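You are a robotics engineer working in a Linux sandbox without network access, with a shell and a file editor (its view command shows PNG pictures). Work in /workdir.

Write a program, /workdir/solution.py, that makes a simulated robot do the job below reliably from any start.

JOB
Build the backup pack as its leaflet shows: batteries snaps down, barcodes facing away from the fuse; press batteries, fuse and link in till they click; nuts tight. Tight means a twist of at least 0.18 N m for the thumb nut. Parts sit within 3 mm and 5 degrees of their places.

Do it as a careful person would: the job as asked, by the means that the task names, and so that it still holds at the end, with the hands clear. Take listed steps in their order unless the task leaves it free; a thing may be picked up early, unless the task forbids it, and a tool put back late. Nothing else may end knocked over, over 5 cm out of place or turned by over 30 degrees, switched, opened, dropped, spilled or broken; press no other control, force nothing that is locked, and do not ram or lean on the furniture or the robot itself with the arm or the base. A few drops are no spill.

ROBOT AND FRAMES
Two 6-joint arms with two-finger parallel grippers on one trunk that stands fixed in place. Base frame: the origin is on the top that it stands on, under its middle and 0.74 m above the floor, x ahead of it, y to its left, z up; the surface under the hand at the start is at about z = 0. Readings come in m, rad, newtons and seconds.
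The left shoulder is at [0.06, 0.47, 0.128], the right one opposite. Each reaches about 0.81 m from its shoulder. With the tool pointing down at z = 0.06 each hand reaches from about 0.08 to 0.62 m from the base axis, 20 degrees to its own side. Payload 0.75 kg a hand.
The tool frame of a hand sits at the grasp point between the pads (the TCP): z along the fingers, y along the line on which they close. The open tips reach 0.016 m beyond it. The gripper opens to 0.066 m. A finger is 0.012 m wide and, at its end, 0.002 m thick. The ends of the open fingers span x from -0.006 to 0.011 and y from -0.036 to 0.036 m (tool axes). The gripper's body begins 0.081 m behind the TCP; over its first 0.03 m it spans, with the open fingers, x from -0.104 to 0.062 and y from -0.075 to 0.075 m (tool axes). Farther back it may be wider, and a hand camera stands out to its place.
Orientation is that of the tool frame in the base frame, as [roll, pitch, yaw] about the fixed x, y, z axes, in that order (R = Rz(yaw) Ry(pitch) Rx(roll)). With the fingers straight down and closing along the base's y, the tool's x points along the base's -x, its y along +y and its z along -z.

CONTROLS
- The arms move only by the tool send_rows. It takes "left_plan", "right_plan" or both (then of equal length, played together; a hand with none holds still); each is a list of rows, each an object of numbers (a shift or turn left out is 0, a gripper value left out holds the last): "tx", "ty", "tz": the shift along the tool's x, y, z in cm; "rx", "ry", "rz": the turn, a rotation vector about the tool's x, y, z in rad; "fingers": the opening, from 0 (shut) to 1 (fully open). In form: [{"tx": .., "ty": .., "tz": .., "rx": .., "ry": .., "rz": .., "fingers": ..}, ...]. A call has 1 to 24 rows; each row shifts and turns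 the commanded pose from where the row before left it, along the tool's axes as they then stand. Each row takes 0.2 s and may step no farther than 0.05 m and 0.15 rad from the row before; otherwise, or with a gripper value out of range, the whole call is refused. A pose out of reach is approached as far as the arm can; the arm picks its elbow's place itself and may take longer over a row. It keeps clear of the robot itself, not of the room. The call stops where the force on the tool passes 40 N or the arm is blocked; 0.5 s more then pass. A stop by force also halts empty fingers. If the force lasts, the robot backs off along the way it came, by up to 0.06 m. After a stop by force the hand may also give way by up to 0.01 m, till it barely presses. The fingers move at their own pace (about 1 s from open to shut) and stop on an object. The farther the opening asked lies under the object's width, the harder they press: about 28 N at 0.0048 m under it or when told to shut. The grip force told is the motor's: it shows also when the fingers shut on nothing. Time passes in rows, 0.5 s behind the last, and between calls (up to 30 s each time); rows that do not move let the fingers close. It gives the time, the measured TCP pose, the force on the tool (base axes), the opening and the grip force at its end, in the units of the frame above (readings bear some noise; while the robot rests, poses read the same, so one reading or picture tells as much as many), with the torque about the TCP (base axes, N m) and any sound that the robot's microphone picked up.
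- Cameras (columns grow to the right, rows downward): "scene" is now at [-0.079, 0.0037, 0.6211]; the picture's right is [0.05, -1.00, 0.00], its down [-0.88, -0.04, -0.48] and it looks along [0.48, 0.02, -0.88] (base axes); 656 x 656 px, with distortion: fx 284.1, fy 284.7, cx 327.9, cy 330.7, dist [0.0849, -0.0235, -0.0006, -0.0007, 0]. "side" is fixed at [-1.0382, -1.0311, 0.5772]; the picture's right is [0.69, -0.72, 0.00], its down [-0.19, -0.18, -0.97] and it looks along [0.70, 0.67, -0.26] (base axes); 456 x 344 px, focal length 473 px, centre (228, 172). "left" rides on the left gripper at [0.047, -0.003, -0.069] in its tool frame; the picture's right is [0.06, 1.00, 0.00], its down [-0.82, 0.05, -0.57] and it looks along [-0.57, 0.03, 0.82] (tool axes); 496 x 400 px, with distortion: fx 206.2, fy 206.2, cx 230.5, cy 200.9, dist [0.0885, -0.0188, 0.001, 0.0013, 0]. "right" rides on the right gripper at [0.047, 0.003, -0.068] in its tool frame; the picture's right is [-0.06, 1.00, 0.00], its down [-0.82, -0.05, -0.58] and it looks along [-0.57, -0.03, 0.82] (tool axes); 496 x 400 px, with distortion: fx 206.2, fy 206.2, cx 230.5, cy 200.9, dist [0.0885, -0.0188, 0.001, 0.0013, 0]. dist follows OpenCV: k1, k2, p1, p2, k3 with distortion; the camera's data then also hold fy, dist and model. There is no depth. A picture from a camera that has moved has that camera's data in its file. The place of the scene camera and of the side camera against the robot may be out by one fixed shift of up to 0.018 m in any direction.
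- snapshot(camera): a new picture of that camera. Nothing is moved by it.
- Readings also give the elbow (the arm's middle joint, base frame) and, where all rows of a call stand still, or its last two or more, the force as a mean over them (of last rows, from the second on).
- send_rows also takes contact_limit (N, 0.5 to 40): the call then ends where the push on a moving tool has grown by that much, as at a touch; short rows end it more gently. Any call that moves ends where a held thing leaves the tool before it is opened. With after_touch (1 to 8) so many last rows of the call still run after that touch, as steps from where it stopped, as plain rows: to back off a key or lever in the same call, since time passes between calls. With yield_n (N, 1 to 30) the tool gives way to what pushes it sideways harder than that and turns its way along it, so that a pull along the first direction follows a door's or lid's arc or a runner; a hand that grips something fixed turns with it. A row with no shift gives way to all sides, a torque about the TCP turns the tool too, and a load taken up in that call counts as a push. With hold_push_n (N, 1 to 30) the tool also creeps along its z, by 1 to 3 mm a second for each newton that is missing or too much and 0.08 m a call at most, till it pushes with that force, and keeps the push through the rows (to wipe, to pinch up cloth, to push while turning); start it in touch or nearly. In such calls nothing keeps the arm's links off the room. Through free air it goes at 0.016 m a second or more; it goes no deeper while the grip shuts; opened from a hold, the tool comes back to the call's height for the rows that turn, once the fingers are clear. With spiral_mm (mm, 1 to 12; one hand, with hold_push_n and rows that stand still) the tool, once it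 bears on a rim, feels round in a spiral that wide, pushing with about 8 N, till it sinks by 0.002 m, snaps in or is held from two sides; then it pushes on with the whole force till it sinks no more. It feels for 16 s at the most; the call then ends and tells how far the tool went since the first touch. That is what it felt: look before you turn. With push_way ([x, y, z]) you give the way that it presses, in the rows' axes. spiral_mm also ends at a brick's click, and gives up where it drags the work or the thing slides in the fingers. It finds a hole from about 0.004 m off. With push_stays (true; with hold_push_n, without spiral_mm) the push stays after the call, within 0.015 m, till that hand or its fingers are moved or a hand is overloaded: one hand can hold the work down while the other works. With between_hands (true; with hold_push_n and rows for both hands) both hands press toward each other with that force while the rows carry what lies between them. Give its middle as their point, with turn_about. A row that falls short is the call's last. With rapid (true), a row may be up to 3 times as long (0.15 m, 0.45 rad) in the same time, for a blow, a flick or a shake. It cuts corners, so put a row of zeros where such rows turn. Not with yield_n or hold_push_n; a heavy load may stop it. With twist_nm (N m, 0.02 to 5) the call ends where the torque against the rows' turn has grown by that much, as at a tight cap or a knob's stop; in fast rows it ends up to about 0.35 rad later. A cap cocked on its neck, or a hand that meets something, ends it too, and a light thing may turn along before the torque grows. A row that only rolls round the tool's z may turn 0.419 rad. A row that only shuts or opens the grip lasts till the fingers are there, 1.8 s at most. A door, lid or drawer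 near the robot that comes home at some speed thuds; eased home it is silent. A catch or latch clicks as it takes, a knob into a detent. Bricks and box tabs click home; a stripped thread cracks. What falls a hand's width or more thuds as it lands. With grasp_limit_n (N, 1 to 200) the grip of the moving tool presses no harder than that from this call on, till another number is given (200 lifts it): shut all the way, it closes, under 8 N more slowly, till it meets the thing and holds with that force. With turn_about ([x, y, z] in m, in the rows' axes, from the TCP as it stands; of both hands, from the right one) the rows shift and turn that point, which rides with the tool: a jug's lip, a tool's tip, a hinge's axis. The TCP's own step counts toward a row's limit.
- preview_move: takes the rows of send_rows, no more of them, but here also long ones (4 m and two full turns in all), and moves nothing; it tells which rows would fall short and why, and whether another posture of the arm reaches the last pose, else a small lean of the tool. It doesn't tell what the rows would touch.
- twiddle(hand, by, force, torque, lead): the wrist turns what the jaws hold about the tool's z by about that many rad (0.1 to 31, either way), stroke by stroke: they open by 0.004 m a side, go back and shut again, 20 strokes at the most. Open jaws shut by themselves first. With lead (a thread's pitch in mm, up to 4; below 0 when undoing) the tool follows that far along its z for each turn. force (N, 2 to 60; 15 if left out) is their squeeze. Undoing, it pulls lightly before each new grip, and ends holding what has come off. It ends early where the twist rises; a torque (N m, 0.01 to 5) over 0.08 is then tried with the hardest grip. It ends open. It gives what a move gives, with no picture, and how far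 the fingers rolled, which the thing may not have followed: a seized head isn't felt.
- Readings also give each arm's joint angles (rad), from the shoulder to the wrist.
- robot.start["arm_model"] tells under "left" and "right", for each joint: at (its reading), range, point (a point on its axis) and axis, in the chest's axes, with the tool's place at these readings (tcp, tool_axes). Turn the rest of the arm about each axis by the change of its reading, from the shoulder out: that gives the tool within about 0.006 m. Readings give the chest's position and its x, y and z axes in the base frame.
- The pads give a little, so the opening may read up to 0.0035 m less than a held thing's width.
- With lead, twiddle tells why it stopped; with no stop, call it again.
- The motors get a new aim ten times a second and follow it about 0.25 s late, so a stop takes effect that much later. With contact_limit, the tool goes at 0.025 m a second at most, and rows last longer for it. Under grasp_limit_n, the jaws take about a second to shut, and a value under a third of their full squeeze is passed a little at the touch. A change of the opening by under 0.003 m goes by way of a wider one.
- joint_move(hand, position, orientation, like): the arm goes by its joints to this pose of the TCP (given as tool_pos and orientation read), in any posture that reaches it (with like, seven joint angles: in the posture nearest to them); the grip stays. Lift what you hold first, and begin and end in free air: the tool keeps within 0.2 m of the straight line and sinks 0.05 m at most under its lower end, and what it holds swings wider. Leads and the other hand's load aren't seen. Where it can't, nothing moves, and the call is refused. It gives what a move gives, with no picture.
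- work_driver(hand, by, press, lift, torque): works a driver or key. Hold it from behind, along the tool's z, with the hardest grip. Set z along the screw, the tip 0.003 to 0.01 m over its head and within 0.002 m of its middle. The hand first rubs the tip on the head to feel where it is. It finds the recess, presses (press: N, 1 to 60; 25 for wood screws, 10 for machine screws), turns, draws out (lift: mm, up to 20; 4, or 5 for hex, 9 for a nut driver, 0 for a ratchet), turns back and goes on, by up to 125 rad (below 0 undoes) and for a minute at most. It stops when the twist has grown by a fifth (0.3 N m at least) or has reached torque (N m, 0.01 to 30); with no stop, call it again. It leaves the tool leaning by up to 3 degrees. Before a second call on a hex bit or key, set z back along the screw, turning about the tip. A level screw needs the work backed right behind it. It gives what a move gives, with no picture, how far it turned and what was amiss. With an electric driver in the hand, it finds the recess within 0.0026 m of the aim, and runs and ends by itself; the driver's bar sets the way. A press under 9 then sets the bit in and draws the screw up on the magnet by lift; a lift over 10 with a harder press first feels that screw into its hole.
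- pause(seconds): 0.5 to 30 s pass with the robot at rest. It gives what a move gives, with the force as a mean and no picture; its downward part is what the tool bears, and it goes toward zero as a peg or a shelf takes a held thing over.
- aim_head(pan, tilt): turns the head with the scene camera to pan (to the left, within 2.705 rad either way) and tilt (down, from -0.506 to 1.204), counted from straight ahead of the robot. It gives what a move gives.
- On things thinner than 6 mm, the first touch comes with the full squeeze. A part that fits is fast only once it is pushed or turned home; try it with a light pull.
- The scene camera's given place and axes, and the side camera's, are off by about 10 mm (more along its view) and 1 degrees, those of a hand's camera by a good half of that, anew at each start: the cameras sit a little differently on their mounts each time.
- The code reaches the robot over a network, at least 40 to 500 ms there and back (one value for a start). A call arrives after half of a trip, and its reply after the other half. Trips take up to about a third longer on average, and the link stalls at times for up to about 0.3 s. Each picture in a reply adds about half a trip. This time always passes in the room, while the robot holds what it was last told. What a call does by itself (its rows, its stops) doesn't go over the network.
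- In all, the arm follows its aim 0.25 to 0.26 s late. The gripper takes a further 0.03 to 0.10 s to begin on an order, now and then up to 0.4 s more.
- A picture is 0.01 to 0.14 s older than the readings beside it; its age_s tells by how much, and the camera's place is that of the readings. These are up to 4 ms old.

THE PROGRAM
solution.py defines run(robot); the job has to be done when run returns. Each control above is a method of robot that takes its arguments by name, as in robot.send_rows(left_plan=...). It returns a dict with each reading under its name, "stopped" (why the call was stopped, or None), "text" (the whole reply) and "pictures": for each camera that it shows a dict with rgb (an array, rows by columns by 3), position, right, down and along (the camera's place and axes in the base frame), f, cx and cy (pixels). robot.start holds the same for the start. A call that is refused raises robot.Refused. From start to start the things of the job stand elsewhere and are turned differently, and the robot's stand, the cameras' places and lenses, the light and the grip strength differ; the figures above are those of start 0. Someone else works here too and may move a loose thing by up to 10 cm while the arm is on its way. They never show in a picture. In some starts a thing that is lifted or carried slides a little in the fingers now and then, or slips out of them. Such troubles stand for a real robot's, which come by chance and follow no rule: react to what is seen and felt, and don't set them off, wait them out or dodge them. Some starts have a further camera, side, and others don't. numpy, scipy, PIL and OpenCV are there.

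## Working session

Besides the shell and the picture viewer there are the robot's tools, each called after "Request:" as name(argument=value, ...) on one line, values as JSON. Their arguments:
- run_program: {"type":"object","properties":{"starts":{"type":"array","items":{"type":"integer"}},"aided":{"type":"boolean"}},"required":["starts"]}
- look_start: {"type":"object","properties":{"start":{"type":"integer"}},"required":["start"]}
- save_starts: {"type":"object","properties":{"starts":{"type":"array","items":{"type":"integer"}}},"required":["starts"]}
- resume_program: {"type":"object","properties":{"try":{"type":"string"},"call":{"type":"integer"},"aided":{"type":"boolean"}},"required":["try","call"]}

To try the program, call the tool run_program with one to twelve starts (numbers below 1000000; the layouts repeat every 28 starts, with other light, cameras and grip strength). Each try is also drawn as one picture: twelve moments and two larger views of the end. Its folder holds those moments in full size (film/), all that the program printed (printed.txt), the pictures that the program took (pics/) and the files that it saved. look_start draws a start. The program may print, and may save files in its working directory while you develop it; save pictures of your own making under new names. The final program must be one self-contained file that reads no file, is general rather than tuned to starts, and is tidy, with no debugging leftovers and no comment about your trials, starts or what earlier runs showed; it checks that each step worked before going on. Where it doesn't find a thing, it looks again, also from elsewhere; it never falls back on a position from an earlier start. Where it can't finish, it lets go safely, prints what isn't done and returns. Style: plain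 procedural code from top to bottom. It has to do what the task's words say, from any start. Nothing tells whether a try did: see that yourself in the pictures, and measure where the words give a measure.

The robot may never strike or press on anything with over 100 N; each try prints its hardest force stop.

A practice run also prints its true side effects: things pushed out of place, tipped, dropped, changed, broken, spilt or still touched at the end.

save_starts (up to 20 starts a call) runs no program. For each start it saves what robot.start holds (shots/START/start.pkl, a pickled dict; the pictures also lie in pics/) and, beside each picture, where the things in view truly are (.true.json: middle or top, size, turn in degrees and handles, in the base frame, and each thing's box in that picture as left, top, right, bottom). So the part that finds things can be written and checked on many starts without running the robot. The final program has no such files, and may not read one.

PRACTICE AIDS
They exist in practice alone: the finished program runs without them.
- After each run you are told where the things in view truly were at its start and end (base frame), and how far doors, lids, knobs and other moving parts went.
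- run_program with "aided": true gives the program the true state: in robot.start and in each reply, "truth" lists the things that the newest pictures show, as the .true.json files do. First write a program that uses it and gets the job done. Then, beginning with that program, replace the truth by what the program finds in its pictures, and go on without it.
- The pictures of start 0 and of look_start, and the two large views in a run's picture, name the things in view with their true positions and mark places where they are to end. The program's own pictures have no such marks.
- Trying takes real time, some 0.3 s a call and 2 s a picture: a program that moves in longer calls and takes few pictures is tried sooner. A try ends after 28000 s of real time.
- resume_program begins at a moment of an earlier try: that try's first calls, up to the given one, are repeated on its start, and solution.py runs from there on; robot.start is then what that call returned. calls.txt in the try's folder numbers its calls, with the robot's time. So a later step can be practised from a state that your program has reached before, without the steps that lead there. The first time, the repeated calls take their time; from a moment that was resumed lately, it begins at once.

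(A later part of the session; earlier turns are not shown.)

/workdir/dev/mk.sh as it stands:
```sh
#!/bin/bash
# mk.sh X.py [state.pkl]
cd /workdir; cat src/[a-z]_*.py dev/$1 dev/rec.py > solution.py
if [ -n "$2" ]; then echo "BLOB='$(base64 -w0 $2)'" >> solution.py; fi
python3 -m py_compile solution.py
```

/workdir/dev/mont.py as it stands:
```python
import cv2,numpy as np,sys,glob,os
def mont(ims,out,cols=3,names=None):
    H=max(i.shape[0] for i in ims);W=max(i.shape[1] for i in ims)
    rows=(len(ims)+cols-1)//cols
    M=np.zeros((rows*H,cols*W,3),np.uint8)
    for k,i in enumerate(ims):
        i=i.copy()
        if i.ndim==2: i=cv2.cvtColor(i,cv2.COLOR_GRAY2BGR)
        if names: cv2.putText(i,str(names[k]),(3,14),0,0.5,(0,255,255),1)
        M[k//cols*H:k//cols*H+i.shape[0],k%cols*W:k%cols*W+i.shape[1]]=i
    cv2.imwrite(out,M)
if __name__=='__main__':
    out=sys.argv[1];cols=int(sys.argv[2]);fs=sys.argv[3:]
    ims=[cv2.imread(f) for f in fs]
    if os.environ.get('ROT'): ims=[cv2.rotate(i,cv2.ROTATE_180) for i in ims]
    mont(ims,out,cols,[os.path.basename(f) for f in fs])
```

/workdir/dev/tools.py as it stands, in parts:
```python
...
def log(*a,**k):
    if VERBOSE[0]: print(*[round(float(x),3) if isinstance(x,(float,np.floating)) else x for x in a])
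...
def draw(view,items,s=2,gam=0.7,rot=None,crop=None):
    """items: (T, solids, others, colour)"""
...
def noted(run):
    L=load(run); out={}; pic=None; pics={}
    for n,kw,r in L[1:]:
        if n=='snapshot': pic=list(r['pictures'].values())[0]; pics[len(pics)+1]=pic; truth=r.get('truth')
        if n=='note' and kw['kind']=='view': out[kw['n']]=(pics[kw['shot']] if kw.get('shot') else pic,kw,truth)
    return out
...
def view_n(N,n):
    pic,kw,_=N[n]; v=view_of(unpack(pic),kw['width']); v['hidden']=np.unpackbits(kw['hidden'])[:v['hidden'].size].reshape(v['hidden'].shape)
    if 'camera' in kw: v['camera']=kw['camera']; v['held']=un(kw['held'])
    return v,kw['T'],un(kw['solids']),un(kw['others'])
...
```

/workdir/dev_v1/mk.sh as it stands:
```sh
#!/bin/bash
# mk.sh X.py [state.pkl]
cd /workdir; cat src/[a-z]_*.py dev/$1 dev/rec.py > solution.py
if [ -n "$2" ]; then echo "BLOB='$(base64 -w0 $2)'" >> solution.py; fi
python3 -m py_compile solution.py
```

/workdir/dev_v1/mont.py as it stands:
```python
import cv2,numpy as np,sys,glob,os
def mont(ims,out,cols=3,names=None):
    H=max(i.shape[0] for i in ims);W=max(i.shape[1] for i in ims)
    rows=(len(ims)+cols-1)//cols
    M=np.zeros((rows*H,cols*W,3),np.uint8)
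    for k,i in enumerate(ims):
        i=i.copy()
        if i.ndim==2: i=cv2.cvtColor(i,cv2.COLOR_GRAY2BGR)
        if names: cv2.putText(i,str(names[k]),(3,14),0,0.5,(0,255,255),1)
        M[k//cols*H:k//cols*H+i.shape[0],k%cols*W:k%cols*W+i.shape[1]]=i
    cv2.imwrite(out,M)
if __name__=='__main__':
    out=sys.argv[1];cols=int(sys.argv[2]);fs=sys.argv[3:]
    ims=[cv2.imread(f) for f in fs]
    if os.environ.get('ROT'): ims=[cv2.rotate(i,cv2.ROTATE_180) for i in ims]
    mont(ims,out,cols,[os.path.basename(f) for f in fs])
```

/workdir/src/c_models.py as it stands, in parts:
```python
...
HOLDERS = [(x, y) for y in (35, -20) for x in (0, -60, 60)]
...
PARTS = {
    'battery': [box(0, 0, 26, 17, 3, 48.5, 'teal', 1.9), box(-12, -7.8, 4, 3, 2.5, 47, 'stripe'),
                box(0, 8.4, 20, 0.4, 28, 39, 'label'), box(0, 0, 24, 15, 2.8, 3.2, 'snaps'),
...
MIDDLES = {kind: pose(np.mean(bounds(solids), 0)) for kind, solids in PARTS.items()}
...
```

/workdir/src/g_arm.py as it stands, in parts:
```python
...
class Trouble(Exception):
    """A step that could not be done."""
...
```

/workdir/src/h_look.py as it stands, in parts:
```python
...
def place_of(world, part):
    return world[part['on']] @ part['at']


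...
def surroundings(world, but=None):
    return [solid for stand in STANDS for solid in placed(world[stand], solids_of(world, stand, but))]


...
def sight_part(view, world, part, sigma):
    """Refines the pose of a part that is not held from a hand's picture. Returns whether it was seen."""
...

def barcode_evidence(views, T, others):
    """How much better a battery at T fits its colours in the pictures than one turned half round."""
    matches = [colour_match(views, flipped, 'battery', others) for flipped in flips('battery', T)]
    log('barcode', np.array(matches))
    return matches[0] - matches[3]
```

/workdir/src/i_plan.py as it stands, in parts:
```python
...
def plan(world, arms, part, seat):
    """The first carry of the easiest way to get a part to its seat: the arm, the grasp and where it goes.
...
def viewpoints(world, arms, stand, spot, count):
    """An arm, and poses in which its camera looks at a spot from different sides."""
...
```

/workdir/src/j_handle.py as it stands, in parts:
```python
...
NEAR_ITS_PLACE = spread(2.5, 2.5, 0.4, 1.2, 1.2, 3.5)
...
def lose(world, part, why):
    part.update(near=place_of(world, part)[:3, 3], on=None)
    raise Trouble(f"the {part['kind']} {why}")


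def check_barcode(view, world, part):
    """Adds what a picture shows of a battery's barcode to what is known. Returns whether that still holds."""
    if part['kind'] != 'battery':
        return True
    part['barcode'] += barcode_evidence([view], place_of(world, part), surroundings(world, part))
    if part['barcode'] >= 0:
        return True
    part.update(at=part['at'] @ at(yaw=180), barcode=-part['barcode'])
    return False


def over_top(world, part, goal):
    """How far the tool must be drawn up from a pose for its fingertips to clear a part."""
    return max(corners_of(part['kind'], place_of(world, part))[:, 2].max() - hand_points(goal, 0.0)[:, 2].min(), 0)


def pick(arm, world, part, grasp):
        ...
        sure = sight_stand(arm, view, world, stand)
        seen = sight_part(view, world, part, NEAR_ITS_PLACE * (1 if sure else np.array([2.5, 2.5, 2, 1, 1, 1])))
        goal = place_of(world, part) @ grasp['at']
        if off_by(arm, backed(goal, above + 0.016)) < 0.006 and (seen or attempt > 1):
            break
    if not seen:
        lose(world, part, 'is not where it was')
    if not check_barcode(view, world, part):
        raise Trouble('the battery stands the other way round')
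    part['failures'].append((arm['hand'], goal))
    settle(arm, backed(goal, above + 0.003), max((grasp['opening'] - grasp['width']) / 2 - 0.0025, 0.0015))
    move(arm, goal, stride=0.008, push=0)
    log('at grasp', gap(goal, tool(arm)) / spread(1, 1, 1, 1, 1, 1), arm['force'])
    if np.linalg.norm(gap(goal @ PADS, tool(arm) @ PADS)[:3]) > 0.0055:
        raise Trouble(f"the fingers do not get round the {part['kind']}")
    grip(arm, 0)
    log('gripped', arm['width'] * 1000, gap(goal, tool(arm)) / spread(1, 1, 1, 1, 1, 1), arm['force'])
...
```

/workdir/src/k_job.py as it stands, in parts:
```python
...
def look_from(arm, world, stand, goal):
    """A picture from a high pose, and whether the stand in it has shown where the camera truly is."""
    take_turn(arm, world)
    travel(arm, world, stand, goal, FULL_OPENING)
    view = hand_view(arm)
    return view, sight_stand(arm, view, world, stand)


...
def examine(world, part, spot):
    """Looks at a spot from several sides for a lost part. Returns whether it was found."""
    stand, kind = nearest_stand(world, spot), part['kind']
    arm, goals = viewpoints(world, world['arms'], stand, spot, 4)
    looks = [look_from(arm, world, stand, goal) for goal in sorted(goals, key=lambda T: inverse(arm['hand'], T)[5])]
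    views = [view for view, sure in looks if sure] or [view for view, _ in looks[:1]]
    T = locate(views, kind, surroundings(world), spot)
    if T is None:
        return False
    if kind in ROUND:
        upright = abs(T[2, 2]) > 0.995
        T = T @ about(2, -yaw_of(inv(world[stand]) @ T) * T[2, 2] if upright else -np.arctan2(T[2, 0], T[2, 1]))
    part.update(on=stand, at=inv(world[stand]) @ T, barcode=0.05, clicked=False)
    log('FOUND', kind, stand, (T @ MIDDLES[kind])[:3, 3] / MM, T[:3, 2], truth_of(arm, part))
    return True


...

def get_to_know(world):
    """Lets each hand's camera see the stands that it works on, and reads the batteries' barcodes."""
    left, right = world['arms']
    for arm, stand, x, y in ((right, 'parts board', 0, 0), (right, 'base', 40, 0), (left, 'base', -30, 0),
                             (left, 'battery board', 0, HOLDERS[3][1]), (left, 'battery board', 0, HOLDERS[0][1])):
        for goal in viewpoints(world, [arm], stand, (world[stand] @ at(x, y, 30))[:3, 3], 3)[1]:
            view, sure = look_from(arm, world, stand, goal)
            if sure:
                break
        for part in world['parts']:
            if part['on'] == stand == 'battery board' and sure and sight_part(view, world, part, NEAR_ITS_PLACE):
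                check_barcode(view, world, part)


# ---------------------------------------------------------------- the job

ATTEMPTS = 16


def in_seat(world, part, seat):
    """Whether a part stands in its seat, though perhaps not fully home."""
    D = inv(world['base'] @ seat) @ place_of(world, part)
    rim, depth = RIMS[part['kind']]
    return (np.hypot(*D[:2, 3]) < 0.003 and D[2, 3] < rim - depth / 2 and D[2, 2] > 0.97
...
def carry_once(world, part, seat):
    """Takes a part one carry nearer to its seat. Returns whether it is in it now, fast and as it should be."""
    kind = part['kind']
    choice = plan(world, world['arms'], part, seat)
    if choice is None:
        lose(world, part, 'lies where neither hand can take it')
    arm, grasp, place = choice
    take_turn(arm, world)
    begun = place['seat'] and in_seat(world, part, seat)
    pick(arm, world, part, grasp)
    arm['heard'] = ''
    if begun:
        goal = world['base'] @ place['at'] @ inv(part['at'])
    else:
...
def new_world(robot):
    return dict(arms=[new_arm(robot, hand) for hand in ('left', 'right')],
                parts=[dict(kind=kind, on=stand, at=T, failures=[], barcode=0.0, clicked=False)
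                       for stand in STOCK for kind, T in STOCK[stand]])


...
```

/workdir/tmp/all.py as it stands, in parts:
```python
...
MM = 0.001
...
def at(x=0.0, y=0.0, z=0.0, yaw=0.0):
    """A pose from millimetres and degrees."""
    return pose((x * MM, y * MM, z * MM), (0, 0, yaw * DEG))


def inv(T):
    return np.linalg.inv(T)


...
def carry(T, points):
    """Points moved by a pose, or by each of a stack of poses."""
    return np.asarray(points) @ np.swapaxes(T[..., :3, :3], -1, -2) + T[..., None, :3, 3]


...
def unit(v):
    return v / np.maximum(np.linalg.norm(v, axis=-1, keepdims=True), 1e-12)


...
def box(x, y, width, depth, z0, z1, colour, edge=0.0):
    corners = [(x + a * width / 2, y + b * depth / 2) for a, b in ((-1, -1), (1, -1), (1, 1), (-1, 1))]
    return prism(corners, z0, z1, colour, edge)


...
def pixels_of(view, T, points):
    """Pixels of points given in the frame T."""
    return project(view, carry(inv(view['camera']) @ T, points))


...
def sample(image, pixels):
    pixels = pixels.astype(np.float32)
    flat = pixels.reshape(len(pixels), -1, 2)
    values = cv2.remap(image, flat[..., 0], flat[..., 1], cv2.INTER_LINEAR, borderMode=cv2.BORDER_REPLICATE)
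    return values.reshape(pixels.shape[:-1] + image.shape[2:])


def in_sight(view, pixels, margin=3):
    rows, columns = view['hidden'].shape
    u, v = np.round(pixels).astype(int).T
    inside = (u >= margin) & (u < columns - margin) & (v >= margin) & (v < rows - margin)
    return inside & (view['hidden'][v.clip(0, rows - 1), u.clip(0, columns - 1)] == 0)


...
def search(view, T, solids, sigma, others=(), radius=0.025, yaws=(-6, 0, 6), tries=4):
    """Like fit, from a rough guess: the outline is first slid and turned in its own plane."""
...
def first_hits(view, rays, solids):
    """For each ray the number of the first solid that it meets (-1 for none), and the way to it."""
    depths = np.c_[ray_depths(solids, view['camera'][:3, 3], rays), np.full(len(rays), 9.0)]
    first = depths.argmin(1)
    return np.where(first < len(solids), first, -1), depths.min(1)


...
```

Request:
run_program(starts=[0,26], aided=true)

```text
start 0: the program crashed; ended at 38 s after 26 calls; force stops 0; side effects: none; picture: runs/023_start0/film.png
truly, at the start (base frame, m): backup pack base middle [0.157, 0.02, 0.043], turned -89.0 degrees; clamp plate middle [0.167, -0.235, 0.028], turned -88.0 degrees; backup battery middle [0.196, 0.346, 0.032], turned -94.0 degrees; backup battery middle [0.191, 0.286, 0.032], turned 86.0 degrees; backup battery middle [0.186, 0.226, 0.032], turned -94.0 degrees; backup battery middle [0.141, 0.35, 0.032], turned 86.0 degrees; backup battery middle [0.136, 0.29, 0.032], turned -94.0 degrees; backup battery middle [0.131, 0.23, 0.032], turned -94.0 degrees; thumb nut middle [0.103, -0.267, 0.016], turned 92.0 degrees; thumb nut middle [0.105, -0.314, 0.016], turned 92.0 degrees; fuse carrier middle [0.1, -0.167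, 0.025], turned -88.0 degrees; link plug middle [0.102, -0.219, 0.027], turned 92.0 degrees; backup pack leaflet middle [0.366, -0.003, 0.133], turned -91.0 degrees; yellow t-shirt middle [0.315, 0.52, 0.011], its own corners (two of the hem, then the upper outer ends) [[0.435, 0.543, 0.013], [0.433, 0.478, 0.009], [0.347, 0.449, 0.009], [0.348, 0.592, 0.011]], the middle of its top edge [0.44, 0.522, 0.008], 27% lying open; vacuum head leaflet middle [0.621, 0.02, 0.133], turned -90.0 degrees; clamp board middle [0.134, -0.236, 0.009], turned -88.0 degrees
truly, at the end (base frame, m): backup pack base middle [0.157, 0.02, 0.043], turned -89.0 degrees; clamp plate middle [0.167, -0.235, 0.028], turned -88.0 degrees; backup battery middle [0.196, 0.346, 0.032], turned -94.0 degrees; backup battery middle [0.191, 0.286, 0.032], turned 86.0 degrees; backup battery middle [0.186, 0.226, 0.032], turned -94.0 degrees; backup battery middle [0.141, 0.35, 0.032], turned 86.0 degrees; backup battery middle [0.136, 0.29, 0.032], turned -94.0 degrees; backup battery middle [0.131, 0.23, 0.032], turned -94.0 degrees; thumb nut middle [0.103, -0.267, 0.016], turned 92.0 degrees; thumb nut middle [0.105, -0.314, 0.016], turned 92.0 degrees; fuse carrier middle [0.1, -0.167, 0.025], turned -88.0 degrees; link plug middle [0.102, -0.219, 0.027], turned 92.0 degrees; battery board middle [0.156, 0.289, 0.011], turned -94.0 degrees; clamp board middle [0.134, -0.236, 0.009], turned -88.0 degrees; teal t-shirt middle [0.366, -0.48, 0.011], its own corners (two of the hem, then the upper outer ends) [[0.485, -0.457, 0.013], [0.483, -0.522, 0.009], [0.397, -0.551, 0.009], [0.398, -0.408, 0.011]], the middle of its top edge [0.491, -0.478, 0.008], 28% lying open; yellow t-shirt middle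 [0.315, 0.52, 0.011], its own corners (two of the hem, then the upper outer ends) [[0.435, 0.543, 0.013], [0.433, 0.478, 0.009], [0.347, 0.449, 0.009], [0.348, 0.592, 0.011]], the middle of its top edge [0.44, 0.522, 0.008], 27% lying open
Traceback (most recent call last):
  File "solution.py", line 1821, in run
    _run(REC)
    ~~~~^^^^^
  File "solution.py", line 1748, in run
    while steps and fit_part(robot, world, *steps[0][1:]):
                    ~~~~~~~~^^^^^^^^^^^^^^^^^^^^^^^^^^^^^
  File "solution.py", line 1700, in fit_part
    if carry_once(world, part, seat):
       ~~~~~~~~~~^^^^^^^^^^^^^^^^^^^
  File "solution.py", line 1646, in carry_once
    pick(arm, world, part, grasp)
    ~~~~^^^^^^^^^^^^^^^^^^^^^^^^^
  File "solution.py", line 1356, in pick
    hover(arm, world, stand, backed(goal, above + 0.016), attempt == 0, grasp['opening'])
    ~~~~~^^^^^^^^^^^^^^^^^^^^^^^^^^^^^^^^^^^^^^^^^^^^^^^^^^^^^^^^^^^^^^^^^^^^^^^^^^^^^^^^
  File "solution.py", line 1306, in hover
    travel(arm, world, stand, goal, opening, down=not first or nearest_fix(arm, stand, goal)[1] < 0.11)
    ~~~~~~^^^^^^^^^^^^^^^^^^^^^^^^^^^^^^^^^^^^^^^^^^^^^^^^^^^^^^^^^^^^^^^^^^^^^^^^^^^^^^^^^^^^^^^^^^^^^
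  File "solution.py", line 1278, in travel
    if not move(arm, *goals, *[goal] * down, opening=opening):
                              ~~~~~~~^~~~~~
TypeError: can't multiply sequence by non-int of type 'numpy.bool'

start 26: the program crashed; ended at 39 s after 26 calls; force stops 0; side effects: none; picture: runs/023_start26/film.png
truly, at the start (base frame, m): backup pack base middle [0.163, 0.036, 0.043], turned -94.0 degrees; clamp plate middle [0.145, -0.237, 0.028], turned -92.0 degrees; backup battery middle [0.186, 0.364, 0.032], turned -85.0 degrees; backup battery middle [0.192, 0.305, 0.032], turned 95.0 degrees; backup battery middle [0.197, 0.245, 0.032], turned -85.0 degrees; backup battery middle [0.132, 0.359, 0.032], turned 95.0 degrees; backup battery middle [0.137, 0.3, 0.032], turned -85.0 degrees; backup battery middle [0.142, 0.24, 0.032], turned -85.0 degrees; thumb nut middle [0.078, -0.265, 0.016], turned 88.0 degrees; thumb nut middle [0.077, -0.312, 0.016], turned 88.0 degrees; fuse carrier middle [0.082, -0.165, 0.025], turned -92.0 degrees; link plug middle [0.08, -0.217, 0.027], turned 88.0 degrees; teal t-shirt middle [0.365, -0.481, 0.011], its own corners (two of the hem, then the upper outer ends) [[0.485, -0.457, 0.013], [0.483, -0.522, 0.009], [0.397, -0.551, 0.009], [0.398, -0.408, 0.011]], the middle of its top edge [0.49, -0.478, 0.008], 28% lying open; box leaflet middle [0.621, -0.412, 0.133], turned -90.0 degrees; yellow t-shirt middle [0.315, 0.519, 0.011], its own corners (two of the hem, then the upper outer ends) [[0.435, 0.543, 0.013], [0.433, 0.478, 0.009], [0.347, 0.449, 0.009], [0.348, 0.592, 0.011]], the middle of its top edge [0.44, 0.522, 0.008], 27% lying open; battery board middle [0.157, 0.301,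 0.011], turned -85.0 degrees
truly, at the end (base frame, m): backup pack base middle [0.163, 0.036, 0.043], turned -94.0 degrees; clamp plate middle [0.145, -0.237, 0.028], turned -92.0 degrees; backup battery middle [0.186, 0.364, 0.032], turned -85.0 degrees; backup battery middle [0.192, 0.305, 0.032], turned 95.0 degrees; backup battery middle [0.197, 0.245, 0.032], turned -85.0 degrees; backup battery middle [0.132, 0.359, 0.032], turned 95.0 degrees; backup battery middle [0.137, 0.3, 0.032], turned -85.0 degrees; backup battery middle [0.142, 0.24, 0.032], turned -85.0 degrees; thumb nut middle [0.078, -0.265, 0.016], turned 88.0 degrees; thumb nut middle [0.077, -0.312, 0.016], turned 88.0 degrees; fuse carrier middle [0.082, -0.165, 0.025], turned -92.0 degrees; link plug middle [0.08, -0.217, 0.027], turned 88.0 degrees; battery board middle [0.157, 0.301, 0.011], turned -85.0 degrees; clamp board middle [0.112, -0.236, 0.009], turned -92.0 degrees; teal t-shirt middle [0.365, -0.481, 0.011], its own corners (two of the hem, then the upper outer ends) [[0.485, -0.457, 0.013], [0.483, -0.522, 0.009], [0.397, -0.551, 0.009], [0.398, -0.408, 0.011]], the middle of its top edge [0.49, -0.478, 0.008], 28% lying open; yellow t-shirt middle [0.315, 0.519, 0.011], its own corners (two of the hem, then the upper outer ends) [[0.435, 0.543, 0.013], [0.433, 0.478, 0.009], [0.347, 0.449, 0.009], [0.348, 0.592, 0.011]], the middle of its top edge [0.44, 0.522, 0.008], 27% lying open
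Traceback (most recent call last):
  File "solution.py", line 1821, in run
    _run(REC)
    ~~~~^^^^^
  File "solution.py", line 1748, in run
    while steps and fit_part(robot, world, *steps[0][1:]):
                    ~~~~~~~~^^^^^^^^^^^^^^^^^^^^^^^^^^^^^
  File "solution.py", line 1700, in fit_part
    if carry_once(world, part, seat):
       ~~~~~~~~~~^^^^^^^^^^^^^^^^^^^
  File "solution.py", line 1646, in carry_once
    pick(arm, world, part, grasp)
    ~~~~^^^^^^^^^^^^^^^^^^^^^^^^^
  File "solution.py", line 1356, in pick
    hover(arm, world, stand, backed(goal, above + 0.016), attempt == 0, grasp['opening'])
    ~~~~~^^^^^^^^^^^^^^^^^^^^^^^^^^^^^^^^^^^^^^^^^^^^^^^^^^^^^^^^^^^^^^^^^^^^^^^^^^^^^^^^
  File "solution.py", line 1306, in hover
    travel(arm, world, stand, goal, opening, down=not first or nearest_fix(arm, stand, goal)[1] < 0.11)
    ~~~~~~^^^^^^^^^^^^^^^^^^^^^^^^^^^^^^^^^^^^^^^^^^^^^^^^^^^^^^^^^^^^^^^^^^^^^^^^^^^^^^^^^^^^^^^^^^^^^
  File "solution.py", line 1278, in travel
    if not move(arm, *goals, *[goal] * down, opening=opening):
                              ~~~~~~~^~~~~~
TypeError: can't multiply sequence by non-int of type 'numpy.bool'
```

```bash
cd /workdir; wc -l src/*; sed -i 's/\*\[goal\] \* down, opening/*([goal] if down else []), opening/' src/j_handle.py; cut -c1-170 runs/023_start26/log.txt; dev/mk.sh none.py
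```

```text
   72 src/a_head.py
   82 src/b_solid.py
   50 src/c_models.py
  214 src/d_vision.py
   58 src/e_fingers.py
  139 src/f_loose.py
  283 src/g_arm.py
  142 src/h_look.py
  188 src/i_plan.py
  297 src/j_handle.py
  228 src/k_job.py
 1753 total
   7    9.2 [001] stand base 0.874 [178.82  24.78 -21.83] -94.15
   7    9.2 [002] stand battery board 0.899 [173.81 288.31 -22.67] -85.452
   7    9.2 [003] stand parts board 0.885 [ 122.97 -245.44  -10.69] -92.64
   7    9.2 [004] stand leaflet 0.601 [303.31 -49.68  -2.65] -90.357
  11   14.4  calibrate 1.0
  15   17.6  calibrate 0.975
  17   20.4 [005] sight parts board 0.777 322 [ -3.2  -12.68  -0.48  -2.04   0.58  -0.46] unlike 1.0
  19   24.0 [006] sight base 0.74 349 [-7.12  4.22  0.1  -0.24  0.22  0.47] unlike 0.637
  22   31.7 [007] sight base 0.799 440 [-18.46 -10.55   0.24  -4.7   -0.25   4.16] unlike 1.0
  24   35.5 [008] sight battery board 0.841 262 [-7.73 -6.43  1.57 -0.32 -0.71  0.2 ] unlike 0.663
  24   35.5 [009] part battery 0.913 27 0.68 [-0.11 -0.04 -0.   -0.18 -0.01  0.25]
  24   35.5  barcode [0.68 0.37 0.41 0.79]
  24   35.5 [010] part battery 0.684 10 0.868 [-0.17  0.35 -0.   -0.08 -0.04 -0.01]
  24   35.5  barcode [0.87 0.55 0.45 0.77]
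  24   35.5 [011] part battery 0.75 24 0.826 [-0.05  0.04 -0.01  0.   -0.   -0.08]
  24   35.5  barcode [0.83 0.48 0.53 0.71]
  24   35.5 [012] part battery 0.987 34 0.854 [ 0.1   0.11 -0.    0.15  0.    0.08]
  24   35.5  barcode [0.85 0.37 0.4  0.73]
  24   35.5 [013] part battery 0.516 4 0.66 [ 0.02 -0.09 -0.    0.01  0.    0.03]
  24   35.5 [014] part battery 0.821 23 0.782 [-0.2   0.01 -0.01  0.    0.01  0.21]
  24   35.5  barcode [0.78 0.53 0.6  0.66]
  26   38.6 [015] sight battery board 0.848 333 [ 2.76 -0.64  0.29  0.42 -1.11  0.08] unlike 0.049
  26   38.6 [016] part battery 0.912 42 0.805 [ 0.1   0.11  0.01  0.06  0.01 -0.2 ]
  26   38.6  barcode [0.81 0.35 0.32 0.71]
  26   38.6 [017] part battery 0.544 8 0.775 [ 0.17 -0.13  0.   -0.07 -0.04  0.01]
  26   38.6 [018] part battery 0.844 19 0.636 [-0.1   0.03  0.    0.05  0.   -0.03]
  26   38.6  barcode [0.64 0.45 0.62 0.63]
  26   38.6 [019] part battery 0.997 35 0.841 [-0.13 -0.09 -0.01 -0.19  0.1  -0.18]
  26   38.6  barcode [0.84 0.25 0.26 0.79]
  26   38.6 [020] part battery 0.748 22 0.828 [-0.11 -0.17 -0.   -0.02 -0.06 -0.02]
  26   38.6  barcode [0.83 0.36 0.33 0.82]
  26   38.6 [021] part battery 0.82 35 0.839 [ 0.    0.13  0.    0.05  0.06 -0.22]
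  26   38.6  barcode [0.84 0.35 0.39 0.82]
  26   38.6  CHECKPOINT ready cpu 9
  26   38.6  plan battery left total 4.829 first 4.829 base SEAT [ 0.  41.1 22. ] w 26.1 36.1 tip [ 0.  0. 30.] lean 0.125 0.0
```

Request:
run_program(starts=[0,26], aided=true)

```text
start 0: the program crashed; ended at 158 s after 106 calls; force stops 0; side effects: pack battery is still touched; picture: runs/024_start0/film.png
truly, at the start (base frame, m): backup pack base middle [0.157, 0.02, 0.043], turned -89.0 degrees; clamp plate middle [0.167, -0.235, 0.028], turned -88.0 degrees; backup battery middle [0.196, 0.346, 0.032], turned -94.0 degrees; backup battery middle [0.191, 0.286, 0.032], turned 86.0 degrees; backup battery middle [0.186, 0.226, 0.032], turned -94.0 degrees; backup battery middle [0.141, 0.35, 0.032], turned 86.0 degrees; backup battery middle [0.136, 0.29, 0.032], turned -94.0 degrees; backup battery middle [0.131, 0.23, 0.032], turned -94.0 degrees; thumb nut middle [0.103, -0.267, 0.016], turned 92.0 degrees; thumb nut middle [0.105, -0.314, 0.016], turned 92.0 degrees; fuse carrier middle [0.1, -0.167, 0.025], turned -88.0 degrees; link plug middle [0.102, -0.219, 0.027], turned 92.0 degrees; backup pack leaflet middle [0.366, -0.003, 0.133], turned -91.0 degrees; yellow t-shirt middle [0.315, 0.52, 0.011], its own corners (two of the hem, then the upper outer ends) [[0.435, 0.543, 0.013], [0.433, 0.478, 0.009], [0.347, 0.449, 0.009], [0.348, 0.592, 0.011]], the middle of its top edge [0.44, 0.522, 0.008], 27% lying open; vacuum head leaflet middle [0.621, 0.02, 0.133], turned -90.0 degrees; clamp board middle [0.134, -0.236, 0.009], turned -88.0 degrees
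truly, at the end (base frame, m): backup pack base middle [0.157, 0.02, 0.043], turned -89.0 degrees; clamp plate middle [0.167, -0.235, 0.028], turned -88.0 degrees; backup battery middle [0.197, 0.065, 0.045], turned -89.0 degrees; backup battery middle [0.198, 0.021, 0.045], turned -89.0 degrees; backup battery middle [0.199, -0.023, 0.045], turned -89.0 degrees; backup battery middle [0.154, 0.067, 0.13], turned 91.0 degrees; backup battery middle [0.156, 0.02, 0.045], turned -88.0 degrees; backup battery middle [0.131, 0.231, 0.032], turned -94.0 degrees; thumb nut middle [0.103, -0.267, 0.016], turned 92.0 degrees; thumb nut middle [0.105, -0.314, 0.016], turned 92.0 degrees; fuse carrier middle [0.1, -0.167, 0.025], turned -88.0 degrees; link plug middle [0.102, -0.219, 0.027], turned 92.0 degrees; clamp board middle [0.134, -0.236, 0.009], turned -88.0 degrees; backup pack leaflet middle [0.366, -0.003, 0.133], turned -91.0 degrees; teal t-shirt middle [0.366, -0.48, 0.011], its own corners (two of the hem, then the upper outer ends) [[0.485, -0.457, 0.013], [0.483, -0.522, 0.009], [0.397, -0.551, 0.009], [0.398, -0.408, 0.011]], the middle of its top edge [0.491, -0.478, 0.008], 28% lying open; battery board middle [0.156, 0.289, 0.011], turned -94.0 degrees
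the battery stands the other way round
Traceback (most recent call last):
  File "solution.py", line 1821, in run
    _run(REC)
    ~~~~^^^^^
  File "solution.py", line 1748, in run
    while steps and fit_part(robot, world, *steps[0][1:]):
                    ~~~~~~~~^^^^^^^^^^^^^^^^^^^^^^^^^^^^^
  File "solution.py", line 1700, in fit_part
    if carry_once(world, part, seat):
       ~~~~~~~~~~^^^^^^^^^^^^^^^^^^^
  File "solution.py", line 1657, in carry_once
    goal = enter(arm, world, place)
  File "solution.py", line 1428, in enter
    goal = line_up(arm, world, place, rim, 0.0011, aside)
  File "solution.py", line 1392, in line_up
    seen = sight_held(arm, view)
  File "solution.py", line 1020, in sight_held
    for way in [np.array([0, 0, 1])] + [sag] * (abs(sag[0]) > 0.1):
                                       ~~~~~~^~~~~~~~~~~~~~~~~~~~~
TypeError: can't multiply sequence by non-int of type 'numpy.bool'

start 26: the program crashed; ended at 156 s after 96 calls; force stops 0; side effects: pack battery is still touched; pack battery does not stay where it was left; picture: runs/024_start26/film.png
truly, at the start (base frame, m): backup pack base middle [0.163, 0.036, 0.043], turned -94.0 degrees; clamp plate middle [0.145, -0.237, 0.028], turned -92.0 degrees; backup battery middle [0.186, 0.364, 0.032], turned -85.0 degrees; backup battery middle [0.192, 0.305, 0.032], turned 95.0 degrees; backup battery middle [0.197, 0.245, 0.032], turned -85.0 degrees; backup battery middle [0.132, 0.359, 0.032], turned 95.0 degrees; backup battery middle [0.137, 0.3, 0.032], turned -85.0 degrees; backup battery middle [0.142, 0.24, 0.032], turned -85.0 degrees; thumb nut middle [0.078, -0.265, 0.016], turned 88.0 degrees; thumb nut middle [0.077, -0.312, 0.016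], turned 88.0 degrees; fuse carrier middle [0.082, -0.165, 0.025], turned -92.0 degrees; link plug middle [0.08, -0.217, 0.027], turned 88.0 degrees; teal t-shirt middle [0.365, -0.481, 0.011], its own corners (two of the hem, then the upper outer ends) [[0.485, -0.457, 0.013], [0.483, -0.522, 0.009], [0.397, -0.551, 0.009], [0.398, -0.408, 0.011]], the middle of its top edge [0.49, -0.478, 0.008], 28% lying open; box leaflet middle [0.621, -0.412, 0.133], turned -90.0 degrees; yellow t-shirt middle [0.315, 0.519, 0.011], its own corners (two of the hem, then the upper outer ends) [[0.435, 0.543, 0.013], [0.433, 0.478, 0.009], [0.347, 0.449, 0.009], [0.348, 0.592, 0.011]], the middle of its top edge [0.44, 0.522, 0.008], 27% lying open; battery board middle [0.157, 0.301, 0.011], turned -85.0 degrees
truly, at the end (base frame, m): backup pack base middle [0.163, 0.036, 0.043], turned -94.0 degrees; clamp plate middle [0.145, -0.237, 0.028], turned -92.0 degrees; backup battery middle [0.207, 0.078, 0.045], turned -94.0 degrees; backup battery middle [0.204, 0.034, 0.045], turned -94.0 degrees; backup battery middle [0.202, -0.009, 0.067], turned -93.0 degrees; backup battery middle [0.131, 0.36, 0.032], turned 95.0 degrees; backup battery middle [0.137, 0.3, 0.032], turned -85.0 degrees; backup battery middle [0.142, 0.24, 0.032], turned -85.0 degrees; thumb nut middle [0.078, -0.265, 0.016], turned 88.0 degrees; thumb nut middle [0.077, -0.312, 0.016], turned 88.0 degrees; fuse carrier middle [0.082, -0.165, 0.025], turned -92.0 degrees; link plug middle [0.08, -0.217, 0.027], turned 88.0 degrees; backup pack leaflet middle [0.392, -0.043, 0.133], turned -90.0 degrees; clamp board middle [0.112, -0.236, 0.009], turned -92.0 degrees; teal t-shirt middle [0.365, -0.481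, 0.011], its own corners (two of the hem, then the upper outer ends) [[0.485, -0.457, 0.013], [0.483, -0.522, 0.009], [0.397, -0.551, 0.009], [0.398, -0.408, 0.011]], the middle of its top edge [0.49, -0.478, 0.008], 28% lying open; battery board middle [0.157, 0.302, 0.011], turned -85.0 degrees
the battery has slipped out of the fingers
Traceback (most recent call last):
  File "solution.py", line 1821, in run
    _run(REC)
    ~~~~^^^^^
  File "solution.py", line 1748, in run
    while steps and fit_part(robot, world, *steps[0][1:]):
                    ~~~~~~~~^^^^^^^^^^^^^^^^^^^^^^^^^^^^^
  File "solution.py", line 1700, in fit_part
    if carry_once(world, part, seat):
       ~~~~~~~~~~^^^^^^^^^^^^^^^^^^^
  File "solution.py", line 1657, in carry_once
    goal = enter(arm, world, place)
  File "solution.py", line 1428, in enter
    goal = line_up(arm, world, place, rim, 0.0011, aside)
  File "solution.py", line 1392, in line_up
    seen = sight_held(arm, view)
  File "solution.py", line 1020, in sight_held
    for way in [np.array([0, 0, 1])] + [sag] * (abs(sag[0]) > 0.1):
                                       ~~~~~~^~~~~~~~~~~~~~~~~~~~~
TypeError: can't multiply sequence by non-int of type 'numpy.bool'
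```

```bash
cd /workdir; sed -i 's/for way in \[np.array(\[0, 0, 1\])\] + \[sag\] \* (abs(sag\[0\]) > 0.1):/for way in (np.array([0, 0, 1]), sag)[:2 if abs(sag[0]) > 0.1 else 1]:/' src/h_look.py; grep -n "for way" src/h_look.py; sed -n '34,200p' runs/024_start26/log.txt | grep -v -E "settle|at grasp|gripped|heard" | cut -c1-190; grep -E "barcode|TROUBLE|plan" runs/024_start0/log.txt | cut -c1-160
```

```text
122:        for way in (np.array([0, 0, 1]), sag)[:2 if abs(sag[0]) > 0.1 else 1]:
  26   38.0  CHECKPOINT ready cpu 8
  26   38.0  plan battery left total 4.829 first 4.829 base SEAT [ 0.  41.1 22. ] w 26.1 36.1 tip [ 0.  0. 30.] lean 0.191 0.0
  29   46.4 [022] sight battery board 0.818 256 [ 1.2   0.56 -0.19  0.05 -0.46 -0.1 ] unlike 0.343
  29   46.4 [023] part battery 0.914 32 0.892 [-0.17  0.03  0.02  0.21 -0.05  0.23]
  31   48.6 [024] sight battery board 0.852 288 [-0.56  1.29  0.05  0.16  0.13  0.58] unlike 0.033
  31   48.6 [025] part battery 0.914 39 0.894 [-0.08  0.05  0.03  0.08 -0.03 -0.46]
  31   48.6  barcode [0.89 0.35 0.37 0.79]
  38   61.7 [026] held battery 0.969 43 [ 0.86  0.12  0.05 -0.06  0.61  0.08]
  38   61.7 [027] sight base 0.971 454 [ 0.71  1.08  1.67 -0.22 -0.76  0.02] unlike 0.088
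  40   64.9  entered battery [-0.07 -0.26  6.73 -0.    0.18 -0.01] [-1.   0.2  2.4] TRUE [0.204, 0.034, 0.052] yaw -94.0 tilt 1 foot 28
  41   67.0  pressed 13 [-0.13  0.23 -0.58  0.11  0.2  -0.19] [-1.1 -0.3 15.4] snap
  45   70.4 [028] sight base 0.955 479 [ 0.18 -0.03 -0.43  0.02  0.02 -0.16] unlike 0.009
  45   70.4 [029] part battery 0.985 45 0.875 [-0.78  0.18 -0.05  0.09 -0.28 -0.17]
  45   70.4  SEATED battery [-0.17 -0.67 -0.05  0.27  0.11 -0.17] TRUE [0.204, 0.034, 0.045] yaw -94.0 tilt 1 foot 21
  45   70.4  barcode [0.88 0.35 0.37 0.78]
  45   70.4  CHECKPOINT step1 cpu 10
  45   70.4  plan battery left total 6.557 first 6.557 base SEAT [-44.   41.1  22. ] w 16.9 26.9 tip [-0.39  0.   30.03] lean 7.433 7.5
  47   74.5 [030] sight battery board 0.775 190 [ 2.   -2.6  -0.42  0.13 -0.71 -0.47] unlike 0.214
  47   74.5 [031] part battery 0.945 37 0.844 [ 0.02 -0.05 -0.01  0.02 -0.06  0.15]
  49   76.5 [032] sight battery board 0.775 227 [-0.82  0.42 -0.49  0.16  0.21  0.57] unlike 0.035
  49   76.5 [033] part battery 0.963 46 0.866 [ 0.12 -0.09 -0.03  0.02  0.02  0.52]
  49   76.5  barcode [0.87 0.25 0.28 0.87]
  55   85.5 [034] held battery 0.677 27 [ 0.25  0.01  0.01 -0.01  0.5  -0.  ]
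  55   85.5 [035] sight base 0.967 252 [ 0.59 -2.21 -1.03 -0.02 -0.16 -0.62] unlike 0.225
  57   87.4 [036] held battery 0.724 28 [-0.02  0.08 -0.   -0.12  0.05  0.01]
  57   87.4 [037] sight base 0.953 309 [ 0.22 -0.01  0.34  0.37  0.07  0.89] unlike 0.063
  59   91.0  entered battery [-0.34  0.63  7.1   0.01  0.03  0.11] [-1.   0.1  3.3] TRUE [0.207, 0.078, 0.052] yaw -94.0 tilt 0 foot 28
  60   93.1  pressed 13 [-0.23  0.65 -0.1   0.01  0.14  0.12] [-1.1  0.5 14. ] snap
  64   96.5 [038] sight base 0.947 419 [ 0.04 -0.13  0.03 -0.09  0.06 -0.17] unlike 0.011
  64   96.5 [039] part battery 0.992 41 0.802 [ 0.05  0.13 -0.01 -0.02 -0.11 -0.04]
  64   96.5  SEATED battery [-0.13  0.09 -0.01  0.11 -0.01 -0.04] TRUE [0.207, 0.078, 0.045] yaw -94.0 tilt 0 foot 21
  64   96.5  barcode [0.8  0.26 0.28 0.82]
  64   96.5  CHECKPOINT step2 cpu 11
  64   96.5  plan battery left total 5.358 first 5.358 base SEAT [44.  41.1 22. ] w 26.1 36.1 tip [ 0.  0. 37.] lean 0.033 0.0
  66  101.5 [040] sight battery board 0.776 349 [-1.69  3.97  0.19  0.38  0.07  0.75] unlike 0.086
  66  101.5 [041] part battery 0.985 42 0.893 [ 0.06  0.04 -0.01 -0.08  0.03  0.08]
  68  103.0 [042] sight battery board 0.779 331 [ 0.08 -0.11  0.1  -0.03 -0.09  0.04] unlike 0.006
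  68  103.0 [043] part battery 0.958 41 0.876 [ 0.05  0.07 -0.01  0.2  -0.03  0.22]
  68  103.0  barcode [0.88 0.35 0.37 0.78]
  73  110.5   > send_rows ['stopped in row 8 (left hand): the held thing left the tool; the commanded pose is now the measured one']
  73  110.5  TROUBLE the battery has slipped out of the fingers
  77  114.9 [044] stand base 0.85 [178.63  24.85 -21.21] -94.098
  77  114.9 [045] stand battery board 0.886 [173.52 288.11 -22.29] -85.441
  77  114.9 [046] stand parts board 0.887 [ 122.93 -245.39  -10.55] -92.632
  77  114.9 [047] stand leaflet 0.602 [303.34 -49.69  -2.67] -90.354
  77  114.9 [048] spots [array([201., 233.,  25.])]
  80  124.5 [049] sight battery board 0.769 212 [-1.78  2.87  0.33  0.19  0.22  0.03] unlike 0.149
  82  128.7 [050] sight battery board 0.752 227 [-2.45  2.62  1.11 -0.18  0.39  0.06] unlike 0.136
  84  133.7 [051] sight battery board 0.78 260 [-0.56 -1.9   0.15 -0.42  0.22 -0.58] unlike 0.051
  86  137.8 [052] sight battery board 0.721 201 [-1.59  0.13  0.09 -0.28  0.36  0.23] unlike 0.153
  86  137.8 [053] locate battery 4 [(0.93, 0.86, 24), (0.93, 0.86, 24), (0.93, 0.86, 24), (0.86, 0.74, 24), (0.86, 0.74, 24), (0.86, 0.74, 24), (0.84, 0.5, 155), (0.84, 0.5, 155)]
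  86  137.8  FOUND battery battery board [196.53 224.79  35.69] [-0.38  0.16  0.91] TRUE [0.19, 0.248, 0.036] yaw -89.0 tilt 25 foot 8
  86  137.8  plan battery left total 6.196 first 6.196 base SEAT [44.  41.1 22. ] w 26.1 36.1 tip [ 0.   -0.39 37.03] lean 17.973 7.5
  88  144.6 [054] sight battery board 0.763 309 [-4.77  1.07 -3.41 -0.04  0.46 -0.09] unlike 0.057
  88  144.6 [055] part battery 0.871 39 0.906 [-0.01 -0.23 -0.04 -0.26  0.03 -0.07]
  90  146.2 [056] sight battery board 0.768 286 [ 0.12 -0.03 -0.52 -0.05  0.15  0.09] unlike 0.008
  90  146.2 [057] part battery 0.866 38 0.903 [ 0.1  -0.11 -0.04 -0.19  0.08 -0.15]
  90  146.2  barcode [0.9  0.26 0.26 0.85]
  24   34.5  barcode [0.69 0.37 0.42 0.82]
  24   34.5  barcode [0.89 0.52 0.52 0.73]
  24   34.5  barcode [0.86 0.46 0.58 0.7 ]
  24   34.5  barcode [0.87 0.4  0.44 0.74]
  24   34.5  barcode [0.73 0.42 0.4  0.78]
  24   34.5  barcode [0.66 0.38 0.59 0.64]
  26   37.5  barcode [0.81 0.34 0.31 0.71]
  26   37.5  barcode [0.71 0.47 0.58 0.65]
  26   37.5  barcode [0.82 0.23 0.24 0.78]
  26   37.5  barcode [0.81 0.32 0.36 0.82]
  26   37.5  barcode [0.83 0.33 0.36 0.81]
  26   37.5  plan battery left total 4.816 first 4.816 base SEAT [ 0.  41.1 22. ] w 26.1 36.1 tip [ 0.  0. 30.] lean 0.17 0.0
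  31   47.4  barcode [0.86 0.35 0.38 0.75]
  46   69.8  barcode [0.89 0.35 0.37 0.79]
  46   69.8  plan battery left total 5.619 first 5.619 base SEAT [-44.   41.1  22. ] w 26.1 36.1 tip [ 0.  0. 37.] lean 0.022 0.0
  48   73.9  barcode [0.87 0.35 0.37 0.77]
  61   91.0  barcode [0.89 0.36 0.37 0.78]
  61   91.0  plan battery left total 5.378 first 5.378 base SEAT [44.  41.1 22. ] w 26.1 36.1 tip [ 0.  0. 37.] lean 0.076 0.0
  63   94.2  barcode [0.89 0.34 0.36 0.79]
  76  110.9  barcode [0.88 0.35 0.37 0.78]
  76  110.9  plan battery left total 4.833 first 4.833 base SEAT [ 0.  -0.9 22. ] w 26.1 36.1 tip [ 0.  0. 30.] lean 0.431 0.0
  78  115.3  barcode [0.9  0.34 0.37 0.8 ]
  91  133.1  barcode [0.87 0.34 0.35 0.76]
  91  133.1  plan battery left total 7.7 first 7.7 base SEAT [-44.   -0.9  22. ] w 16.9 26.9 tip [ 1.15 -0.   30.23] lean 22.383 22.5
  95  139.2  barcode [0.8  0.45 0.52 0.85]
  95  139.2  TROUBLE the battery stands the other way round
  95  139.2  plan battery left total 7.214 first 7.214 base SEAT [-44.   -0.9  22. ] w 16.9 26.9 tip [-0.78  0.   37.1 ] lean 14.804 15.0
 100  149.3  barcode [0.9  0.21 0.22 0.91]
```

```bash
cd /workdir; grep -E "^ +(24|26|95|100) " runs/024_start0/log.txt | grep part | cut -c1-60; cd dev; python3 - <<'E'
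from tools import *
import re
N=noted('24_0'); L=[l for l in open('/workdir/runs/024_start0/log.txt')]
ns=[int(re.search(r'\[(\d+)\]',l).group(1)) for l in L if 'part battery' in l and int(l.split()[0]) in (24,26,95,100)]
pick_=[ns[4],ns[10],ns[-2],ns[-1],ns[0],ns[3]]; ims=[]
for n in pick_:
    v,T,so,ot=view_n(N,n); c=pixels_of(v,T,[[0,0,0]])[0]
    ims.append(draw(v,[],s=3,crop=(c[0]-55,c[1]-55,c[0]+55,c[1]+55)))
mont(ims,'/workdir/tmp/m.png',3,[str(n) for n in pick_])
E
```

```text
  24   34.5 [009] part battery 0.883 26 0.687 [-0.08 -0.1  -
  24   34.5 [010] part battery 0.676 15 0.889 [-0.26  0.1  -
  24   34.5 [011] part battery 0.602 11 0.861 [-0.31  0.02 -
  24   34.5 [012] part battery 0.995 35 0.872 [ 0.04 -0.02 -
  24   34.5 [013] part battery 0.675 12 0.728 [-0.05  0.14 -
  24   34.5 [014] part battery 0.662 14 0.663 [-0.05 -0.05 -
  26   37.5 [016] part battery 0.883 44 0.806 [ 0.11  0.09 -
  26   37.5 [017] part battery 0.562 8 0.747 [ 0.19  0.04  0
  26   37.5 [018] part battery 0.656 15 0.708 [ 0.12  0.17 -
  26   37.5 [019] part battery 0.997 39 0.824 [-0.11 -0.12 -
  26   37.5 [020] part battery 0.833 16 0.806 [-0.13 -0.46 -
  26   37.5 [021] part battery 0.706 31 0.829 [-0.15  0.33 -
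  95  139.2 [051] part battery 0.966 54 0.797 [-0.15  0.17 -
 100  149.3 [055] part battery 0.923 48 0.897 [ 0.1   0.19 -
```

View /workdir/tmp/m.png

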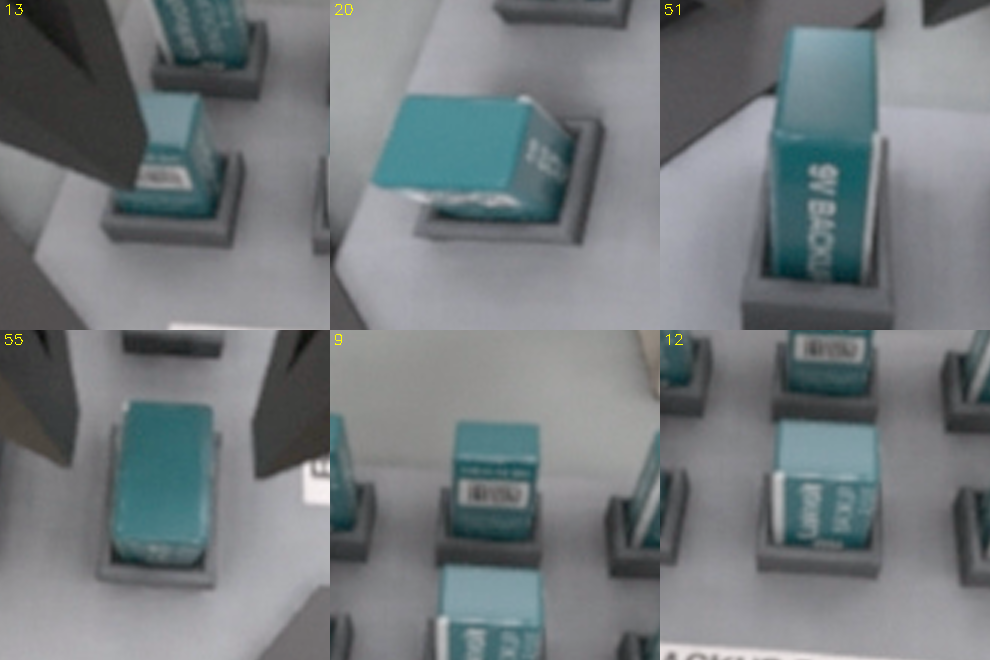

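```bash
cd /workdir; python3 - <<'E'
p='/workdir/src/h_look.py'; s=open(p).read()
a=s.index('def barcode_evidence')
s=s[:a]+'''def faces_camera(camera, T):
    """How squarely a battery's side with the barcode faces a camera (below 0: its other side does)."""
    return unit(carry(inv(T @ at(z=30)), [camera[:3, 3]]))[0, 1]


def barcode_vote(view, T, others):
    """1 where a picture shows that a battery at T has its barcode along y, -1 where it has not, else 0.

    The barcode's label is black on white, and so is far less teal than the side below it.
    """
    facing, eye = faces_camera(view['camera'], T), view['camera'][:3, 3]
    tints = []
    for low, high in ((31, 37), (19, 25)):
        x, z = np.meshgrid(np.linspace(-7, 7, 15), np.linspace(low, high, 5))
        points = carry(T, np.c_[x.ravel(), np.full(x.size, np.sign(facing) * 8.5), z.ravel()] * MM)
        pixels = pixels_of(view, np.eye(4), points)
        unhidden = first_hits(view, unit(points - eye), others)[1] > np.linalg.norm(points - eye, axis=1)
        pixels = pixels[in_sight(view, pixels) & unhidden]
        if abs(facing) < 0.25 or len(pixels) < 45:
            return 0
        red, green, blue = sample(view['rgb'], pixels).mean(0)
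        tints.append(1 - 2 * red / (green + blue))
    log('barcode', facing, np.array(tints), tints[0] / tints[1])
    if tints[1] < 0.1 or 0.25 < tints[0] / tints[1] < 0.45:
        return 0
    return int(np.sign(facing) * np.sign(0.35 - tints[0] / tints[1]))
'''
open(p,'w').write(s)
p='/workdir/src/c_models.py'; s=open(p).read()
s=s.replace("box(-12, -7.8, 4, 3, 2.5, 47, 'stripe')","box(-12, -8.2, 3.6, 2.2, 2.5, 47, 'stripe')")
open(p,'w').write(s)
p='/workdir/src/j_handle.py'; s=open(p).read()
a=s.index('def check_barcode'); b=s.index('def over_top')
s=s[:a]+'''def check_barcode(view, world, part):
    """Adds what a picture shows of a battery's barcode to what is known. Returns whether that still holds."""
    if part['kind'] != 'battery':
        return True
    vote = barcode_vote(view, place_of(world, part), surroundings(world, part))
    part['votes'] += vote
    if part['votes'] < 0:
        part.update(at=part['at'] @ at(yaw=180), votes=1)
    return vote >= 0


'''+s[b:]
s=s.replace("raise Trouble('the battery stands the other way round')","raise Trouble(\"the battery's barcode is not where it was thought to be\")")
open(p,'w').write(s)
p='/workdir/src/k_job.py'; s=open(p).read()
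s=s.replace("barcode=0.05, clicked=False)","votes=0, clicked=False)\n    for view in views:\n        check_barcode(view, world, part)").replace("barcode=0.0, clicked","votes=0, clicked")
s=s.replace('''def get_to_know(world):
    """Lets each hand's camera see the stands that it works on, and reads the batteries' barcodes."""
    left, right = world['arms']
    for arm, stand, x, y in ((right, 'parts board', 0, 0), (right, 'base', 40, 0), (left, 'base', -30, 0),
                             (left, 'battery board', 0, HOLDERS[3][1]), (left, 'battery board', 0, HOLDERS[0][1])):
        for goal in viewpoints(world, [arm], stand, (world[stand] @ at(x, y, 30))[:3, 3], 3)[1]:
            view, sure = look_from(arm, world, stand, goal)
            if sure:
                break
        for part in world['parts']:
            if part['on'] == stand == 'battery board' and sure and sight_part(view, world, part, NEAR_ITS_PLACE):
                check_barcode(view, world, part)
''','''def get_to_know(world):
    """Lets each hand's camera see the stands that it works on."""
    left, right = world['arms']
    for arm, stand, x in ((right, 'parts board', 0), (right, 'base', 40), (left, 'base', -30)):
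        for goal in viewpoints(world, [arm], stand, (world[stand] @ at(x, 0, 30))[:3, 3], 3)[1]:
            if look_from(arm, world, stand, goal)[1]:
                break


def read_barcode(world, battery):
    """Looks at a battery till it is clear where its barcode is; reads those beside it too."""
    stand, T = battery['on'], place_of(world, battery)
    arm, goals = viewpoints(world, world['arms'], stand, (T @ MIDDLES['battery'])[:3, 3], 8)
    for goal in [goal for goal in goals if abs(faces_camera(goal @ arm['mount'], T)) > 0.28][:4]:
        view, sure = look_from(arm, world, stand, goal)
        for part in world['parts']:
            if sure and part['on'] == stand and part['kind'] == 'battery' and part['votes'] == 0:
                if sight_part(view, world, part, NEAR_ITS_PLACE):
                    check_barcode(view, world, part)
        if battery['votes']:
            return
    lose(world, battery, 'does not show its barcode')
''')
s=s.replace("""    kind = part['kind']
    choice = plan(""","""    kind = part['kind']
    if kind == 'battery' and part['votes'] == 0:
        read_barcode(world, part)
    choice = plan(""")
open(p,'w').write(s)
E
dev/mk.sh none.py
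```

```text
(no output)
```

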